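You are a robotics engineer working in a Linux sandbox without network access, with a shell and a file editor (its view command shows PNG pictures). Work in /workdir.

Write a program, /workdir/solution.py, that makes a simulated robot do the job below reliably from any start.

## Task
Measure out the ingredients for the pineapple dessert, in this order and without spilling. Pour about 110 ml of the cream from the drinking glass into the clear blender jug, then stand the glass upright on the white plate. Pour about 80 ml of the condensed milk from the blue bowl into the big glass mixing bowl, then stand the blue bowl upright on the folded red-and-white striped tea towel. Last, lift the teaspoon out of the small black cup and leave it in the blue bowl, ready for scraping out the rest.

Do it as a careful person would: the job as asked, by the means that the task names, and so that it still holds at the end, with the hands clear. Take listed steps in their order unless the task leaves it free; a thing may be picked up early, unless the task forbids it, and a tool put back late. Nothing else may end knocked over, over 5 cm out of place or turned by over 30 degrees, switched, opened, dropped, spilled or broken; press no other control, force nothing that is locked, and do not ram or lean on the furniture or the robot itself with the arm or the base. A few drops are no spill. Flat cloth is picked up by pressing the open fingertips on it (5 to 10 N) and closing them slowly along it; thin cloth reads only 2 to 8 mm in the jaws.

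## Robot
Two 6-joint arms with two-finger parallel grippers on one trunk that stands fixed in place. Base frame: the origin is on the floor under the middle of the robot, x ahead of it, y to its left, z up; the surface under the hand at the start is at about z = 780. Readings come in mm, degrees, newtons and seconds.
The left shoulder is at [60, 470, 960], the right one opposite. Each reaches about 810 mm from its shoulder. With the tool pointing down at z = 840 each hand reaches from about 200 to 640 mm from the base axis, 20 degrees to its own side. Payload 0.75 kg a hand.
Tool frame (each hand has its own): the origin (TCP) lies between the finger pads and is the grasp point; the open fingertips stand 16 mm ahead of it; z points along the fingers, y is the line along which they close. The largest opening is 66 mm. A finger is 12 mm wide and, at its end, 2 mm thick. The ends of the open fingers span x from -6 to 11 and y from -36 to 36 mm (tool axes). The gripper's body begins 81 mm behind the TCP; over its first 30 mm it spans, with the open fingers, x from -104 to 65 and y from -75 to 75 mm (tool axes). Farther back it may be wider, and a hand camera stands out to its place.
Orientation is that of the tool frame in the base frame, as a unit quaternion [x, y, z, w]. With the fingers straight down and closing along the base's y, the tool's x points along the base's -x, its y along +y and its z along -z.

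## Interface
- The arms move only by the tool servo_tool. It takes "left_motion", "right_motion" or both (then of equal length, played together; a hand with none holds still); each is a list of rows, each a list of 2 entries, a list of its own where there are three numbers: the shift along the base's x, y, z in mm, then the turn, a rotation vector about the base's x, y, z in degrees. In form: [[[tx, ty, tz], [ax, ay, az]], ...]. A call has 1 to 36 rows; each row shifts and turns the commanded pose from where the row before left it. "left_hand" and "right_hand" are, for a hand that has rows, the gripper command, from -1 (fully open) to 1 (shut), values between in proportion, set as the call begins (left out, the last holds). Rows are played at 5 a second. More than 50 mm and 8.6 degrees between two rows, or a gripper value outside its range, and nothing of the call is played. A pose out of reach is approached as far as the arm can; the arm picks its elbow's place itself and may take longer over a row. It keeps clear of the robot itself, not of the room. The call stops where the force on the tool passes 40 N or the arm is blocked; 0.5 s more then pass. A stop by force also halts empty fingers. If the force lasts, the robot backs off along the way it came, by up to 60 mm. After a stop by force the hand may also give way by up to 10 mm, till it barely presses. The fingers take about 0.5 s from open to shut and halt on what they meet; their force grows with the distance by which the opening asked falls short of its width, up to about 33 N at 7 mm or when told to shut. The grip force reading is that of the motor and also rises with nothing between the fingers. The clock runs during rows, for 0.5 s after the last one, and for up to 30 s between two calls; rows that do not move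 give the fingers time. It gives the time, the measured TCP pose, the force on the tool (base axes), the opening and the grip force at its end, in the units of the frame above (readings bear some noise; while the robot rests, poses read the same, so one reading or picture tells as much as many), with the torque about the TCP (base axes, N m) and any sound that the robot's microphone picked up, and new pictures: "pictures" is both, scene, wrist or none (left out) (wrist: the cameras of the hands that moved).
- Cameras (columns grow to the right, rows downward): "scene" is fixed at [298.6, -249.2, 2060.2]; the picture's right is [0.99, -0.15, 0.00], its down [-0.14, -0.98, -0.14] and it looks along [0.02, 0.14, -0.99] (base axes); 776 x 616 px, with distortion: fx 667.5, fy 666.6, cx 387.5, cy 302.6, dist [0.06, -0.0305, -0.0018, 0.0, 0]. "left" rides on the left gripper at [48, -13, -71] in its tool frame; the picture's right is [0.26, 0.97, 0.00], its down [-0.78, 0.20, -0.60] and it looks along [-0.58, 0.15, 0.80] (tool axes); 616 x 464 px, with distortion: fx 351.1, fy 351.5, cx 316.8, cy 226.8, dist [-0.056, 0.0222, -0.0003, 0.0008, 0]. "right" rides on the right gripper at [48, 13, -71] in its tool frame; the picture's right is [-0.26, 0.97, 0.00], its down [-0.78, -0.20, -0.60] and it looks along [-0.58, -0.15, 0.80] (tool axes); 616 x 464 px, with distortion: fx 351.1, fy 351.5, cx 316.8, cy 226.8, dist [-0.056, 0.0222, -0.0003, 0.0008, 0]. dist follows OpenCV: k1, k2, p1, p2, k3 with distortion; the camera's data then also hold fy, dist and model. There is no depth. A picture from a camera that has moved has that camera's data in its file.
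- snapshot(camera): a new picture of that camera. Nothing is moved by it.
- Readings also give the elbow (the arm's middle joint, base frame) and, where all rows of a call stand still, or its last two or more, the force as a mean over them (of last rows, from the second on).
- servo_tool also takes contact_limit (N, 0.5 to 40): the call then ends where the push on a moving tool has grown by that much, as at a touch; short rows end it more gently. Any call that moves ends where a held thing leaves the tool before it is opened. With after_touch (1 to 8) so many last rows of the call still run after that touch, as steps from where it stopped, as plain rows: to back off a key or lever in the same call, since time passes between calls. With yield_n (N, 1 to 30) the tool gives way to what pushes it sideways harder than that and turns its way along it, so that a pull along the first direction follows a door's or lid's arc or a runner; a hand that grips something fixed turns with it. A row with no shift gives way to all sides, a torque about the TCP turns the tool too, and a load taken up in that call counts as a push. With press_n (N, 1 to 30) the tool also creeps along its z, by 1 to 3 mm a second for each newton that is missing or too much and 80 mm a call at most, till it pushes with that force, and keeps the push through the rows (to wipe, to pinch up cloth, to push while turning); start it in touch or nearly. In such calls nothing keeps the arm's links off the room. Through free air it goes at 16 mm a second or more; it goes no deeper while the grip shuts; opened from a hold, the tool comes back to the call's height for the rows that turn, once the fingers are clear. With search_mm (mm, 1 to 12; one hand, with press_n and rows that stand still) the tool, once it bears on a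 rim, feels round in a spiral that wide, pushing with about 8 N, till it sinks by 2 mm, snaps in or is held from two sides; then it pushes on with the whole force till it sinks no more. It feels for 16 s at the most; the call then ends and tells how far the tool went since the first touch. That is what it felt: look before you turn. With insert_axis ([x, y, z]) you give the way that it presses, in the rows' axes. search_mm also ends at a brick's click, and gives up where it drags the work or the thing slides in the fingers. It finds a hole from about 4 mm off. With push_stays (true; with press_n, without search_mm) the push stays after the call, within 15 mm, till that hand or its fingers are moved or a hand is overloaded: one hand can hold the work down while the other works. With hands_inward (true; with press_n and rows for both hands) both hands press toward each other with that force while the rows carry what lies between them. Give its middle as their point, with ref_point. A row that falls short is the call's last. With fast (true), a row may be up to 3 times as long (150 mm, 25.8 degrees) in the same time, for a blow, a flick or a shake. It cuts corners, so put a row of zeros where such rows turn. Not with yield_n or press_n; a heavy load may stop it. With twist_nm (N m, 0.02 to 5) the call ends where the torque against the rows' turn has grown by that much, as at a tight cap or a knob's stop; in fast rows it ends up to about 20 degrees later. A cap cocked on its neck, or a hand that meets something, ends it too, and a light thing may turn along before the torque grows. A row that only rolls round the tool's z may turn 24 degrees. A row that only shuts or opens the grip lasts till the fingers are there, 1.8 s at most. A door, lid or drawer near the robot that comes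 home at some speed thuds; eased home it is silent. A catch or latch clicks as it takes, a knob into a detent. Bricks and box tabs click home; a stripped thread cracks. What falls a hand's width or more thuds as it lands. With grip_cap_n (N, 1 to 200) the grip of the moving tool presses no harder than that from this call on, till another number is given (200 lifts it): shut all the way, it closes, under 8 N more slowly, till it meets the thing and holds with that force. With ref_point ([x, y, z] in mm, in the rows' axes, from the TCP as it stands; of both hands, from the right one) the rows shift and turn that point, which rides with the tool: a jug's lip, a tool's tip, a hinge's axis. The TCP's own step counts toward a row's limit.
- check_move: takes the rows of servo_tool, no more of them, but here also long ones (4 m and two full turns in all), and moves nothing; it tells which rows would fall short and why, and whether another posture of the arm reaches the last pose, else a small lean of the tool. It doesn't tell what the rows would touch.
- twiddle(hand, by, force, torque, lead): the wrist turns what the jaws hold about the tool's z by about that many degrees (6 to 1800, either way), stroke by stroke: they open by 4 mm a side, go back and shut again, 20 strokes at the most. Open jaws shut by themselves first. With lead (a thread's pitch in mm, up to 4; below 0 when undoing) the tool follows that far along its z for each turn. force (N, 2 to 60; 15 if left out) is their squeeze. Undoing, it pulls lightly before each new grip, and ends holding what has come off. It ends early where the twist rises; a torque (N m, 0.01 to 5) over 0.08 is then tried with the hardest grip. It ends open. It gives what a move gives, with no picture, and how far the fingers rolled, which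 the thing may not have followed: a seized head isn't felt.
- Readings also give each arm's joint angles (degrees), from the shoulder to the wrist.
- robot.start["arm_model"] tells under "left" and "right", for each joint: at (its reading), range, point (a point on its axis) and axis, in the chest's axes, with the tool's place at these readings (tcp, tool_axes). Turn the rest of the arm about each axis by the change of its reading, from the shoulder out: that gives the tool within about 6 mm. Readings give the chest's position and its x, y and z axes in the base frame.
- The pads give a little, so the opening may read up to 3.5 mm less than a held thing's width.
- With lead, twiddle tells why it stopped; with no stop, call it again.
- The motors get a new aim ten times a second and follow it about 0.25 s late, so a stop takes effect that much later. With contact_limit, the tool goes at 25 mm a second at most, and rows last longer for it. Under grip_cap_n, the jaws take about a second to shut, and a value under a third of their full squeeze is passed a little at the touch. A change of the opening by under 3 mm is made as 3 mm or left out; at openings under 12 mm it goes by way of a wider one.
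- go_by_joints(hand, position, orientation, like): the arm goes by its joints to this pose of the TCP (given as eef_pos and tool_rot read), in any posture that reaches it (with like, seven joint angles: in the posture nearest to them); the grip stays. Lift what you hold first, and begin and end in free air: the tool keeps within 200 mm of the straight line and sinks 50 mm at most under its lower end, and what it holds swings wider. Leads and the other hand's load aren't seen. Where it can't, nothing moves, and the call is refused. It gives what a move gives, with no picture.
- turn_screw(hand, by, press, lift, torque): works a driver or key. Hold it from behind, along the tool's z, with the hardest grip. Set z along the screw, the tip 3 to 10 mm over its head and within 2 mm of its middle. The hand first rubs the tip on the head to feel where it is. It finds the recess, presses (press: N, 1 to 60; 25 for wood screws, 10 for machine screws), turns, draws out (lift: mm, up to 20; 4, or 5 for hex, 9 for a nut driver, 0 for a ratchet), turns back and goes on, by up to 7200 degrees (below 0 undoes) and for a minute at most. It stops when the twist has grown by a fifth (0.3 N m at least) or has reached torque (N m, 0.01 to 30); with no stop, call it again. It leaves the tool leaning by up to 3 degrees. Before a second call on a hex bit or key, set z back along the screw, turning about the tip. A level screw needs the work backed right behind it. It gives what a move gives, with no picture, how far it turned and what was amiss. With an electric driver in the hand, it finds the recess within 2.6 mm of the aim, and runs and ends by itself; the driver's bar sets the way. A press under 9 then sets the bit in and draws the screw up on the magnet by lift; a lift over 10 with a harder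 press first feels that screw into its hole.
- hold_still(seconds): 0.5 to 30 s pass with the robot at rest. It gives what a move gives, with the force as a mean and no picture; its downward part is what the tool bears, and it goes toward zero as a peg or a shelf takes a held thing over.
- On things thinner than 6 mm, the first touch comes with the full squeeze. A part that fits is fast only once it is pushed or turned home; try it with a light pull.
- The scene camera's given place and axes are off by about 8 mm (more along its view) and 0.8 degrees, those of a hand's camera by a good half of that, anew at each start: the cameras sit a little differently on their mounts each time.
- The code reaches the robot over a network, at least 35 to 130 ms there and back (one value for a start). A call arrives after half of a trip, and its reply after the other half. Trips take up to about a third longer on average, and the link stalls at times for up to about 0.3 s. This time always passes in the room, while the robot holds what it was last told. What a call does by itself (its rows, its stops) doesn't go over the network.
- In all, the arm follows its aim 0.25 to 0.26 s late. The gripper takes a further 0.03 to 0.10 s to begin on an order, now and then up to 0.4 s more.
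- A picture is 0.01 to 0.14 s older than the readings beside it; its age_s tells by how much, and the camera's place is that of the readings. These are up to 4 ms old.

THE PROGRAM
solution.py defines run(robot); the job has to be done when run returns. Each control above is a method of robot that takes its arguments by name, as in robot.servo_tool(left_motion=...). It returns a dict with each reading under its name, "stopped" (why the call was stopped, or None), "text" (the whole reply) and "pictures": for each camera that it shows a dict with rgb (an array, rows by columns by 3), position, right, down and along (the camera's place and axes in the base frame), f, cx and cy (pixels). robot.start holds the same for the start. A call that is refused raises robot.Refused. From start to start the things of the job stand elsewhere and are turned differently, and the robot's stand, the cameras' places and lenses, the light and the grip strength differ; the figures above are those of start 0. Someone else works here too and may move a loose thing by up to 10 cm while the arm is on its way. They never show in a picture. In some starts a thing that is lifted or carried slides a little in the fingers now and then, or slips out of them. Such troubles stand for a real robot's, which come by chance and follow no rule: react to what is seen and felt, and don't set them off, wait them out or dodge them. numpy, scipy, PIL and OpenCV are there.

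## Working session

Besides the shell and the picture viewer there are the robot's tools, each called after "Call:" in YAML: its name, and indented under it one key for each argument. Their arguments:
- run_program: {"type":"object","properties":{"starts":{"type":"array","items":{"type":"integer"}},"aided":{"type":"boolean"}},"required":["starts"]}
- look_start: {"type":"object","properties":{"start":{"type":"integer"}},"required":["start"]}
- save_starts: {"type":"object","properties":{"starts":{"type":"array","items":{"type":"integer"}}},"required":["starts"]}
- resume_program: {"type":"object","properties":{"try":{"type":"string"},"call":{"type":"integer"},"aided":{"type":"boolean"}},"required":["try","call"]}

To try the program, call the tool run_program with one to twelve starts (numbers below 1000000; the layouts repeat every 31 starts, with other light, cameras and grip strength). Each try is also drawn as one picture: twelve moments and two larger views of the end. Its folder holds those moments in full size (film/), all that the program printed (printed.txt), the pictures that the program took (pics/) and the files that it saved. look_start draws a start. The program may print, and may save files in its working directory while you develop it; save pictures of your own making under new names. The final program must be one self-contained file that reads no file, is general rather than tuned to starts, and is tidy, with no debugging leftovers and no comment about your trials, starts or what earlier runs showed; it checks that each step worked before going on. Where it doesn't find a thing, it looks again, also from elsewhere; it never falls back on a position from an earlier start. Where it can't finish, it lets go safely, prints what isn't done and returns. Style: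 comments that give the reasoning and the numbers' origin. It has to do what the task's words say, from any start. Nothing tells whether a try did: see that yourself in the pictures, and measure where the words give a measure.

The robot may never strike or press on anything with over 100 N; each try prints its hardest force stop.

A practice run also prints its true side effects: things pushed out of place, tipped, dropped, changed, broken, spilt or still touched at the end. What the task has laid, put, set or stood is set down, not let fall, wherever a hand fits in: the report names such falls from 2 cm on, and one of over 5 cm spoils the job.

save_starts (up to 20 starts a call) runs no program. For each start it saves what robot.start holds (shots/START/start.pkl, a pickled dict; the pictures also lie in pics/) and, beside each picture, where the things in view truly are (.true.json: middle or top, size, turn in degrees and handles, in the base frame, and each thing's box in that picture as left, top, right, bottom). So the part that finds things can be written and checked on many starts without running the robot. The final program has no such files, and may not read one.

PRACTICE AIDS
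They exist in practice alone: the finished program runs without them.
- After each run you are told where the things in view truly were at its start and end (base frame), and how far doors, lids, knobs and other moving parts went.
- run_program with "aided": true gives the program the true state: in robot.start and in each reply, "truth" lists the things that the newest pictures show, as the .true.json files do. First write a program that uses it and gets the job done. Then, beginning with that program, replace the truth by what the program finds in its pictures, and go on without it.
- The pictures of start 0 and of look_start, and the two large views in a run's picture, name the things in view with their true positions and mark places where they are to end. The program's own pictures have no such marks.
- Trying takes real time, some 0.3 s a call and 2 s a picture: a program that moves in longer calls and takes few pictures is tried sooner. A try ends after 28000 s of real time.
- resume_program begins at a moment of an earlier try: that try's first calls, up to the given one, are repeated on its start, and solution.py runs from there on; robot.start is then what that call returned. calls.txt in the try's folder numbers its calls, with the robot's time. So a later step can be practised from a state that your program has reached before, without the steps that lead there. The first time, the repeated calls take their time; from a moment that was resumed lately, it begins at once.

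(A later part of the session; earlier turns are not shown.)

```bash
cd /workdir/dev; cp final.py /workdir/solution.py; wc -l final.py; sed -n 1,520p final.py
```

```text
1669 final.py
"""Pours the cream and the condensed milk, stands both vessels in their places and lays the teaspoon in the blue bowl.

The fixed camera finds the things. The joints are soft and the readings off by a centimetre or two, so a hand's own
camera then guides its fingers. An amount is poured in stages and measured by the level of what stays in the vessel.

Units are mm, degrees, newtons, seconds and ml. A pose is a 4 x 4 matrix, in the base frame unless said otherwise.
The robot's measures come from its description and its arm_model. The things' sizes, heights and colours are measured
on the things themselves; where they stand is always taken from the pictures.
"""

import copy
from contextlib import suppress
from dataclasses import dataclass
from itertools import product

import cv2
import numpy as np
from numpy.linalg import inv, norm
from scipy import ndimage
from scipy.spatial.transform import Rotation

X, Y, Z = np.eye(3)
DEG = 180 / np.pi
AROUND = np.arange(120) * 2 * np.pi / 120  # angles round a circle, in radians
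TABLE = 780.0  # height of the worktop
WIDE, HALF_OPEN = 66, 33  # openings of the jaws
ATTEMPTS = 8  # at each of the three steps: room for several slips and a thing that is moved


class Trouble(Exception):
    """A step did not work out."""


class Dropped(Trouble):
    """What the hand held has left the fingers."""


class Unseen(Trouble):
    """A picture does not show what it should."""


# ---------------------------------------------------------------------------------------------------------------------
# Poses
# ---------------------------------------------------------------------------------------------------------------------


def pose(p=(0, 0, 0), R=np.eye(3)):
    T = np.eye(4)
    T[:3, :3], T[:3, 3] = R, p
    return T


def turn(axis, degrees=1.0):
    """A turn about a unit axis or, without degrees, by a rotation vector."""
    return pose(R=cv2.Rodrigues(np.multiply(axis, degrees / DEG))[0])


def apply(T, points):
    return np.asarray(points, float) @ T[:3, :3].T + T[:3, 3]


def unit(v):
    return v / max(norm(v), 1e-9)


def angle(a, b):
    return np.arctan2(norm(np.cross(a, b)), np.dot(a, b)) * DEG


def turn_onto(a, b):
    """The least turn that takes direction a to direction b."""
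    return turn(unit(np.cross(a, b)), angle(a, b))


def heading(degrees):
    return turn(Z, degrees)[:3, 0]


def raised(T, height):
    return pose(height * Z) @ T


def upright(place, yaw):
    return pose(place) @ turn(Z, yaw)


def yaw_of(T):
    return np.arctan2(T[1, 0], T[0, 0]) * DEG


def step_between(A, B):
    """Shift and rotation vector from pose A to pose B, as a row of servo_tool gives them."""
    return B[:3, 3] - A[:3, 3], Rotation.from_matrix((B @ inv(A))[:3, :3]).as_rotvec(degrees=True)


def stepped(T, shift, rotation):
    return pose(T[:3, 3] + shift, (turn(rotation) @ T)[:3, :3])


def eased(n):
    """n fractions up to 1 that begin and end slowly; the largest step is pi / 2 times the mean one."""
    return (1 - np.cos(np.arange(1, n + 1) * np.pi / n)) / 2


def line(A, B, pace):
    """Poses from A to B; at most pace mm and pace / 5 degrees from one to the next."""
    shift, rotation = step_between(A, B)
    n = int(np.pi / 2 * max(norm(shift), 5 * norm(rotation)) / pace) + 1
    return [stepped(A, shift * s, rotation * s) for s in eased(n)]


def ring(radius, z=0.0, a=AROUND):
    return np.stack(np.broadcast_arrays(radius * np.cos(a), radius * np.sin(a), z), -1)


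# ---------------------------------------------------------------------------------------------------------------------
# The arms' reach and bulk. The robot keeps clear of itself but not of the room, so ways are checked here.
# ---------------------------------------------------------------------------------------------------------------------

SHOULDERS = {"left": np.array([60, 470, 960]), "right": np.array([60, -470, 960])}
# The upper arm runs 300 mm along and 60 mm across, which gives its length and its crank. WRIST is from wrist to TCP.
UPPER, CRANK, FORE, WRIST = 305.9, 11.31, 300.0, 200.0
# The joints' ranges, narrowed at elbow and wrist: stretched straight, these could flip to another posture.
JOINT_LOW = np.array([-175, -104, 33, -175, 15, -175])
JOINT_HIGH = np.array([175, 70, 178, 175, 126, 175])


def joints(side, T):
    """The six joint angles that put the tool at T, with the elbow up."""
    wrist = T[:3, 3] - WRIST * T[:3, 2] - SHOULDERS[side]
    d = np.clip(norm(wrist), 50, UPPER + FORE - 0.01)
    base, rise = np.arctan2([wrist[1], wrist[2]], [wrist[0], norm(wrist[:2])]) * DEG
    a, b = (
        np.arccos((near**2 + d**2 - far**2) / (2 * near * d)) * DEG  # the triangle's angles at shoulder and wrist
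        for near, far in ((UPPER, FORE), (FORE, UPPER))
    )
    x, y, z = ((turn(Z, base) @ turn(Y, b - rise))[:3, :3].T @ T[:3, :3]).T  # the tool's axes in the forearm's
    last_three = np.array([np.arctan2(z[1], -z[2]), np.arccos(np.clip(z[0], -1, 1)), np.arctan2(y[0], -x[0])]) * DEG
    return np.r_[base, 90 - rise - a - CRANK, a + b + CRANK, last_three]


def elbow_at(side, q):
    return SHOULDERS[side] + UPPER * (turn(Z, q[0]) @ turn(Y, q[1] + CRANK))[:3, 2]


def tool_at(side, q):
    forearm = turn(Z, q[0]) @ turn(Y, q[1] + q[2] - 90)
    z, y, x = (forearm @ turn(X, q[3]) @ turn(Y, q[4]) @ turn(X, q[5]))[:3, :3].T
    return pose(elbow_at(side, q) + FORE * forearm[:3, 0] + WRIST * z, np.column_stack([-x, y, z]))


def swing(side, A, B):
    """Poses from A to B with all joints turning evenly, by 6 degrees in all and about 25 mm a step."""
    a, b = joints(side, A), joints(side, B)
    n = int(max(np.abs(b - a).sum() / 6, norm(B[:3, 3] - A[:3, 3]) / 25)) + 1
    return [tool_at(side, a + (b - a) * (i + 1) / n) for i in range(n)]


def hand_balls(width):
    """Balls (x, y, z, radius) in the tool frame that cover the gripper as its description gives it."""
    finger = ((2, 10, 7), (7, -12, 14), (16, -45, 26))  # y from the pad, z, radius
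    fingers = [(0, s * (width / 2 + y), z, r) for s in (1, -1) for y, z, r in finger]
    rail = [(0, y, -103, 30) for y in (-52, -25, 0, 25, 52)]
    body = [(-48, 0, -108, 30), (-82, 0, -108, 30), (48, 0, -88, 22), (0, 0, -150, 40), (0, 0, -200, 42)]
    return np.array(fingers + rail + body)


def clearance(side, poses, obstacles, width, load=None):
    """The least gap between hand, forearm or load and the obstacles, which are upright cylinders."""
    balls = hand_balls(width)
    if load is not None:
        balls = np.vstack([balls, np.column_stack([load, np.zeros(len(load))])])
    forearms = [np.linspace(apply(T, -WRIST * Z), elbow_at(side, joints(side, T)), 4)[1:] for T in poses]
    points = np.vstack([apply(T, balls[:, :3]) for T in poses] + forearms)
    radii = np.r_[np.tile(balls[:, 3], len(poses)), [45] * 3 * len(poses)]  # the links are up to 90 mm thick
    x, y, radius, foot, top = np.array(obstacles, float).T[..., None]
    beside = np.maximum(np.hypot(points[:, 0] - x, points[:, 1] - y) - radius, 0)
    above = np.maximum(np.maximum(points[:, 2] - top, foot - points[:, 2]), 0)
    return (np.hypot(beside, above) - radii).min()


def joint_room(side, poses):
    """The least distance of any joint from its limits; negative if the wrist would flip between two poses."""
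    q = np.array([joints(side, T) for T in poses])
    if np.abs(np.diff(q, axis=0)).max(initial=0) > 150:
        return -100
    return np.minimum(q - JOINT_LOW, JOINT_HIGH - q).min()


def merit(side, poses, obstacles, width, load=None):
    """The margin of these poses in mm: the tighter of clearance and joint room counts, and the other breaks ties.

    40 mm is twice the readings' error, so more than that gains nothing.
    """
    clear, room = clearance(side, poses, obstacles, width, load), joint_room(side, poses)
    return min(clear, 1.5 * room, 40) + 0.1 * min(clear, 45) + 0.1 * min(room, 35)


def best_of(options, merit_of, purpose, needed=3):
    """The option with the most margin, which has to be the needed mm at least."""
    score, option = max(((merit_of(option), option) for option in options), key=lambda pair: pair[0])
    if score < needed:
        raise Trouble(f"no free way to {purpose}")
    return option


# ---------------------------------------------------------------------------------------------------------------------
# Pictures
# ---------------------------------------------------------------------------------------------------------------------


class Camera:
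    """A picture with the pose T that it was taken from. Hidden pixels are NaN."""

    def __init__(self, picture):
        self.rgb = picture["rgb"].astype(np.float32)
        axes = np.column_stack([picture[k] for k in ("right", "down", "along")])
        self.T = pose(picture["position"], Rotation.from_matrix(axes).as_matrix())
        self.f = np.array([picture["f"], picture.get("fy", picture["f"])])
        self.centre = np.array([picture["cx"], picture["cy"]])
        self.dist = picture.get("dist", np.zeros(5))

    def placed(self, T):
        other = copy.copy(self)
        other.T = T
        return other

    def seen_from(self, frame):
        """The same camera, for points that are given in this frame."""
        return self.placed(inv(frame) @ self.T)

    def project(self, points):
        """The pixels of these points, by OpenCV's lens model."""
        c = (points - self.T[:3, 3]) @ self.T[:3, :3]
        x, y = (np.clip(c[..., i] / np.maximum(c[..., 2], 1), -2, 2) for i in (0, 1))
        k1, k2, p1, p2, k3 = self.dist
        r2 = x * x + y * y
        g = 1 + r2 * (k1 + r2 * (k2 + r2 * k3))
        u = x * g + 2 * p1 * x * y + p2 * (r2 + 2 * x * x)
        v = y * g + 2 * p2 * x * y + p1 * (r2 + 2 * y * y)
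        return np.stack([u, v], -1) * self.f + self.centre

    def across(self, points, ahead):
        """The pixels of a curve's points and its normals there; ahead are points a little farther along it."""
        uv = self.project(points)
        d = self.project(ahead) - uv
        return uv, np.stack([d[..., 1], -d[..., 0]], -1) / (norm(d, axis=-1, keepdims=True) + 1e-9)

    def colours(self, uv):
        return cv2.remap(self.rgb, uv.astype(np.float32), None, cv2.INTER_LINEAR, borderValue=(np.nan,) * 3)

    def shades(self, points):
        """Lightness, blueness and redness at these points, indexed by LIGHT, BLUE and RED.

        They are logarithms, so that exposure and colour cast cancel in a difference; the 8 damps the grain in black.
        """
        rgb = self.colours(self.project(points))
        r, g, b = np.moveaxis(np.log(rgb + 8), -1, 0)
        return np.log(rgb.mean(-1) + 8), b - r, r - g

    def hide(self, outlines):
        """Blank out the hulls of these sets of pixels, and 3 pixels of blur round them."""
        mask = np.zeros(self.rgb.shape[:2], np.uint8)
        for uv in outlines:
            cv2.fillConvexPoly(mask, cv2.convexHull(uv.astype(np.int32)), 1)
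        self.rgb = np.where(cv2.dilate(mask, np.ones((7, 7)))[..., None], np.float32("nan"), self.rgb)


LIGHT, BLUE, RED = range(3)


def find_edges(camera, uv, normals, span, mix):
    """The strongest edge within span pixels along each normal, and its strength in grey levels a pixel.

    An edge is a fall in this mix of red, green and blue or, without a mix, any change of colour.
    """
    t = np.arange(-span - 3, span + 3.1, 0.25)
    profile = camera.colours(uv[:, None] + normals[:, None] * t[:, None])
    slope = 4 * ndimage.gaussian_filter1d(profile, 4, axis=1, order=1, truncate=2.5)  # 4 samples to the pixel
    response = np.nan_to_num(norm(slope, axis=2) if mix is None else -slope @ mix, nan=-1e3)
    near = np.flatnonzero(np.abs(t) <= span)
    best = near[response[:, near].argmax(1)]
    a, b, c = (response[np.arange(len(uv)), best + k] for k in (-1, 0, 1))
    peak = (b > a) & (b >= c) & (np.minimum(a, c) > -1e3)
    at = t[best] + peak * 0.125 * (a - c) / np.minimum(a - 2 * b + c, -1e-6)  # top of the parabola through the three
    return uv + normals * at[:, None], peak * b


def solve(misfit, x, outlier, rounds=4):
    """Gauss-Newton steps from x; errors larger than outlier count less and less."""
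    for _ in range(rounds):
        errors = misfit(x)
        J = np.column_stack([(misfit(x + d) - errors) / 0.01 for d in 0.01 * np.eye(len(x))])
        weighted = J.T / (1 + (errors / outlier) ** 2)
        x = x - np.linalg.solve(weighted @ J, weighted @ errors)
    return x


# The corners of a finger's outline as the hand's camera sees it, in the tool's axes with y counted from the pad.
FINGER = np.array([[14.0, 12.5, -11.6], [8.6, 0.2, 15.8], [-1.4, -0.2, 14.9], [-14.6, 3.4, -21.6]])


def on_fingers(points, width):
    """These points on each of the two fingers, running the same way round both."""
    return [((points + [0, width / 2, 0]) * [1, s, 1])[::s] for s in (1, -1)]


def finger_outlines(camera, width):
    """Sets of pixels whose hulls cover the fingers: the wedges, and the round roots down to the picture's edge."""
    wedge = np.vstack([FINGER, 2 * FINGER[0] - FINGER[1], 1.8 * FINGER[3] - 0.8 * FINGER[2]])
    root = np.vstack([ring(28, y, AROUND[::5])[:, [0, 2, 1]] + [-2, 0, -51] for y in (11, 28)])
    roots = [camera.project(P) for P in on_fingers(root, width)]
    return [camera.project(P) for P in on_fingers(wedge, width)] + [np.vstack([uv, uv + [0, 500]]) for uv in roots]


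def fit_mount(side, camera, width):
    """The pose of a hand's camera in the tool frame, from where it sees its own fingers.

    It sits some mm off the place that the description gives, which matters when the fingers go astride a wall.
    """
    s = 1 if side == "right" else -1
    axes = [[-0.256 * s, -0.7757, -0.577], [0.9667, -0.2053 * s, -0.1526 * s], [0, -0.5967, 0.8024]]
    nominal = pose((48, 12.7 * s, -71.5), Rotation.from_matrix(axes).as_matrix())
    edges = [(a, b, n) for c in on_fingers(FINGER, width) for a, b, n in zip(c, c[1:], (14, 4, 14))]
    points = np.vstack([np.linspace(a, b, n + 2)[1:-1] for a, b, n in edges])
    ahead = points + np.vstack([np.tile((b - a) / 100, (n, 1)) for a, b, n in edges])

    def mounted(x):
        return camera.placed(pose(x[:3]) @ nominal @ turn(x[3:]))

    def misfit(x):  # in units of the likely errors: 0.3 pixels for an edge, 5 mm and 0.4 degrees for the mount
        return np.r_[((mounted(x).project(points) - found) * weights).sum(1) / 0.3, x[:3] / 5, x[3:] / 0.4]

    # First try all shifts up to 14 mm. The fingers are black or, facing a window, blue-grey: red less 0.7 blue is
    # near 0 for both, and higher for the wood behind them.
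    shifts = np.mgrid[-14:15, -14:15, -14:15].reshape(3, -1).T
    uv, normals = camera.placed(nominal).across(points - shifts[:, None], ahead - shifts[:, None])
    outer, inner = (camera.colours(uv + offset * normals) @ (1, 0, -0.7) for offset in (-3, 3))
    x = np.r_[shifts[np.nan_to_num(np.clip(outer - inner, -25, 25)).mean(1).argmax()], 0.0, 0, 0]
    for span in (5, 2):
        uv, normals = mounted(x).across(points, ahead)
        found, strength = find_edges(camera, uv, normals, span, np.ones(3) / 3)
        weights = normals * (strength > 2)[:, None]  # weaker edges are the picture's grain
        x = solve(misfit, x, span)
    return mounted(x).T


# ---------------------------------------------------------------------------------------------------------------------
# The things on the worktop
# ---------------------------------------------------------------------------------------------------------------------


@dataclass(eq=False)
class Thing:
    """How a thing looks from above and what room it takes. All are near enough round.

    A term (z, shade, pairs, full) of a pattern says: at z from the top, the shade is stronger at the first radius of
    each pair than at the second. A difference of full, which the thing shows even in poor light, is a whole vote.
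    """

    name: str
    top: float  # its height, standing on the worktop
    pattern: list
    solids: list  # upright cylinders (radius, foot, top) that enclose it
    in_view: float = 0.45  # the share that has to show past an arm to fix its place
    filled: list = None  # its pattern once something has been poured in, if that differs

    @property
    def radius(self):
        return max(solid[0] for solid in self.solids)


GLASS = Thing(  # a thin dark rim, and half way down a disc that is whiter and lighter than the wood
    "drinking glass", 872,
    [(0, LIGHT, ((43, 38.3), (33.5, 38.3)), 0.06), (-42, BLUE, ((27, 42),), 0.12), (-42, LIGHT, ((27, 42),), 0.15)],
    solids=[(40, TABLE, 872)],
)
JUG = Thing(  # a dark grey rim and a grey floor
    "blender jug", 1001,
    [(0, LIGHT, ((80, 73.5),), 0.25), (0, BLUE, ((73.5, 80),), 0.15), (-209, BLUE, ((39, 53),), 0.25)],
    solids=[(62, TABLE, 880), (78, 880, 1001)],
)
PLATE = Thing(
    "white plate", 800,
    [(0, BLUE, ((94, 105),), 0.3), (0, LIGHT, ((94, 105),), 0.2), (0, BLUE, ((70, 110),), 0.3)],
    solids=[(100, TABLE, 800)],
)
BOWL = Thing(  # a ring that is bluer than the wood outside and the milk inside
    "blue bowl", 841,
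    [(0, BLUE, ((62, 72),), 0.8), (0, BLUE, ((62, 35),), 0.8)],
    solids=[(67, TABLE, 841)],
)
MIXING_BOWL = Thing(  # it dims the wood a little, most at the rim and in a ring at the foot
    "mixing bowl", 881,
    [(0, LIGHT, ((120, 112),), 0.08), (-98, LIGHT, ((38, 50),), 0.06), (-98, LIGHT, ((68, 56),), 0.04)],
    solids=[(95, TABLE, 830), (115, 830, 881)],
    filled=[(0, LIGHT, ((120, 112),), 0.08), (0, LIGHT, ((122, 110),), 0.05), (-90, LIGHT, ((40, 74),), 0.12)],
)
TOWEL = Thing(  # a red square of 160 mm; it has no sharp ring, so nearly all of it has to show
    "tea towel", 798,
    [(0, RED, ((radius, 122),), 0.5) for radius in (30, 55, 76)],
    solids=[(105, TABLE, 799)],
    in_view=0.9,
)
CUP = Thing(  # a dark disc; the wide solid keeps room for the spoon's handle
    "black cup", 836,
    [(0, LIGHT, ((41, 29),), 0.6), (0, LIGHT, ((41, 15),), 0.6), (0, RED, ((41, 25),), 0.15)],
    solids=[(35, TABLE, 836), (70, 850, 890)],
)
PAN = Thing(  # a steel rim; not part of the job, but in the way behind the cup
    "saucepan", 878,
    [(0, BLUE, ((93, 102),), 0.25), (0, LIGHT, ((93, 86),), 0.2)],
    solids=[(98, TABLE, 882)],
)


def match(camera, pattern, centre, reach, in_view):
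    """The place within reach of centre that fits the pattern best, and its score from -1 to 1.

    Every term votes along 40 spokes. Hidden spokes do not vote, but with less than in_view in sight the score drops.
    """
    step = 2  # mm; about one pixel of the fixed camera
    pad = int(max(max(sum(pairs, ())) for _, _, pairs, _ in pattern) / step) + 2
    nx, ny = np.ceil(np.broadcast_to(reach, 2) / step).astype(int)
    cells = np.mgrid[-nx - pad : nx + pad + 1, -ny - pad : ny + pad + 1, :1]
    grid = centre + step * np.moveaxis(cells, 0, -1)[:, :, 0]
    plans = {z: camera.shades(grid + z * Z) for z in {term[0] for term in pattern}}  # as if seen from straight above

    def shifted(plan, dx, dy):
        move = np.array([[1, 0, pad + dy / step], [0, 1, pad + dx / step]])
        return cv2.warpAffine(plan, move, (2 * ny + 1, 2 * nx + 1), flags=cv2.INTER_LINEAR | cv2.WARP_INVERSE_MAP)

    spokes = ring(1, a=AROUND[::3])[:, :2]
    votes = cast = 0
    for (z, shade, pairs, full), spoke in product(pattern, spokes):
        at = {radius: shifted(plans[z][shade], *(radius * spoke)) for radius in set(sum(pairs, ()))}
        vote = np.clip(np.min([at[more] - at[less] for more, less in pairs], 0) / full, -1, 1)
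        votes, cast = votes + np.nan_to_num(vote), cast + np.isfinite(vote)
    score = votes / np.maximum(cast, in_view * len(spokes) * len(pattern))
    best = np.unravel_index(score.argmax(), score.shape)
    blobs = ndimage.label(score >= score[best] - 0.06)[0]  # the score has a flat top: take its middle
    return grid[pad:-pad, pad:-pad][blobs == blobs[best]].mean(0), score[best]


def jug_handle(camera, place):
    """The heading of the jug's handle: a dark spot 100 to 120 mm out, with the spout's dark edge opposite."""

    def light(radii, z, aside):
        return camera.shades(place + ring(radii, z, AROUND[:, None] + aside / DEG))[LIGHT]

    radii = np.arange(100, 121, 2)
    handle = np.minimum(light(radii, -14, -9), light(radii, -14, 9)) - light(radii, -14, 0)
    radii = np.arange(80, 88)
    spout = np.min([light(radii + 5, 0, 180), light(radii, 0, 160), light(radii, 0, 200)], 0) - light(radii, 0, 180)
    score = sum(np.nan_to_num(np.clip(cue, 0, 0.6)).max(1) for cue in (handle, spout))
    return AROUND[ndimage.gaussian_filter1d(score, 1, mode="wrap").argmax()] * DEG


# ---------------------------------------------------------------------------------------------------------------------
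# The two vessels that are poured from, and how a hand's camera reads their pose and level
# ---------------------------------------------------------------------------------------------------------------------


@dataclass
class Vessel:
    """A vessel's frame has its origin in the middle of the rim, z up its axis and the fingers at its -x.

    A level is the depth of the liquid's surface below the rim, on the axis.
    """

    # The job
    thing: Thing
    side: str  # the hand that works on its side of the worktop
    receiver: Thing
    millilitres: float
    stand: Thing
    stand_z: float  # height of the surface that it is to stand on
    # Its shape
    rim: float  # radius of the rim's visible edge
    foot: float  # radius at the foot
    depths: tuple  # with radii: the profile of the inside, from rim to floor
    radii: tuple
    gauge: float  # what it holds, as a multiple of that coarse profile's volume
    # Its looks
    clear: bool
    band: tuple  # radii on the rim
    beside: tuple  # radii next to the rim
    rim_mix: tuple  # the mixes of red, green and blue that fall outward at the rim's edge and at the shore
    pool_mix: tuple
    hue_step: float  # difference in blueness between the liquid and what lies round it
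    look_from: float  # the nearest distance from which the whole rim shows past the fingers
    # The grip
    grip_radius: float  # where the TCP goes: in the wall, this far from the axis
    grip_depth: float  # and this far down it
    flare: float  # the wall's lean there
    play: float  # how far the wall may lie off the pads' plane
    hinge: tuple  # the line through the TCP, in the tool's axes, that it can rock about; None if it sits firmly
    least_overlap: float  # with less of the fingers on the wall it is not tilted; a fresh grip has 22 mm
    yaws: range  # headings from the fingers across the vessel that keep the arm on its own side
    # Pouring
    lip: float  # where the liquid leaves, in degrees round the rim from opposite the fingers
    run_off: float  # seconds until the stream has thinned to drops
    lead: float  # degrees by which the liquid is expected to be ahead of the tilt read; the lip holds some back

    @property
    def height(self):
        return self.thing.top - TABLE

    def inside(self, depth):
        return np.interp(depth, self.depths, self.radii)

    def volume(self, level):
        depth = np.linspace(level, self.depths[-1], 100)
        return self.gauge * np.mean(np.pi * self.inside(depth) ** 2) * (depth[-1] - level) / 1000

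    def tilt_keeping(self, volume):
        """The tilt at which this volume just stays in: each slice keeps the segment that lies below the lip."""
        tilts = np.arange(1.0, 90)
        depth = np.linspace(0, self.depths[-1], 200)
        r = self.inside(depth)
```

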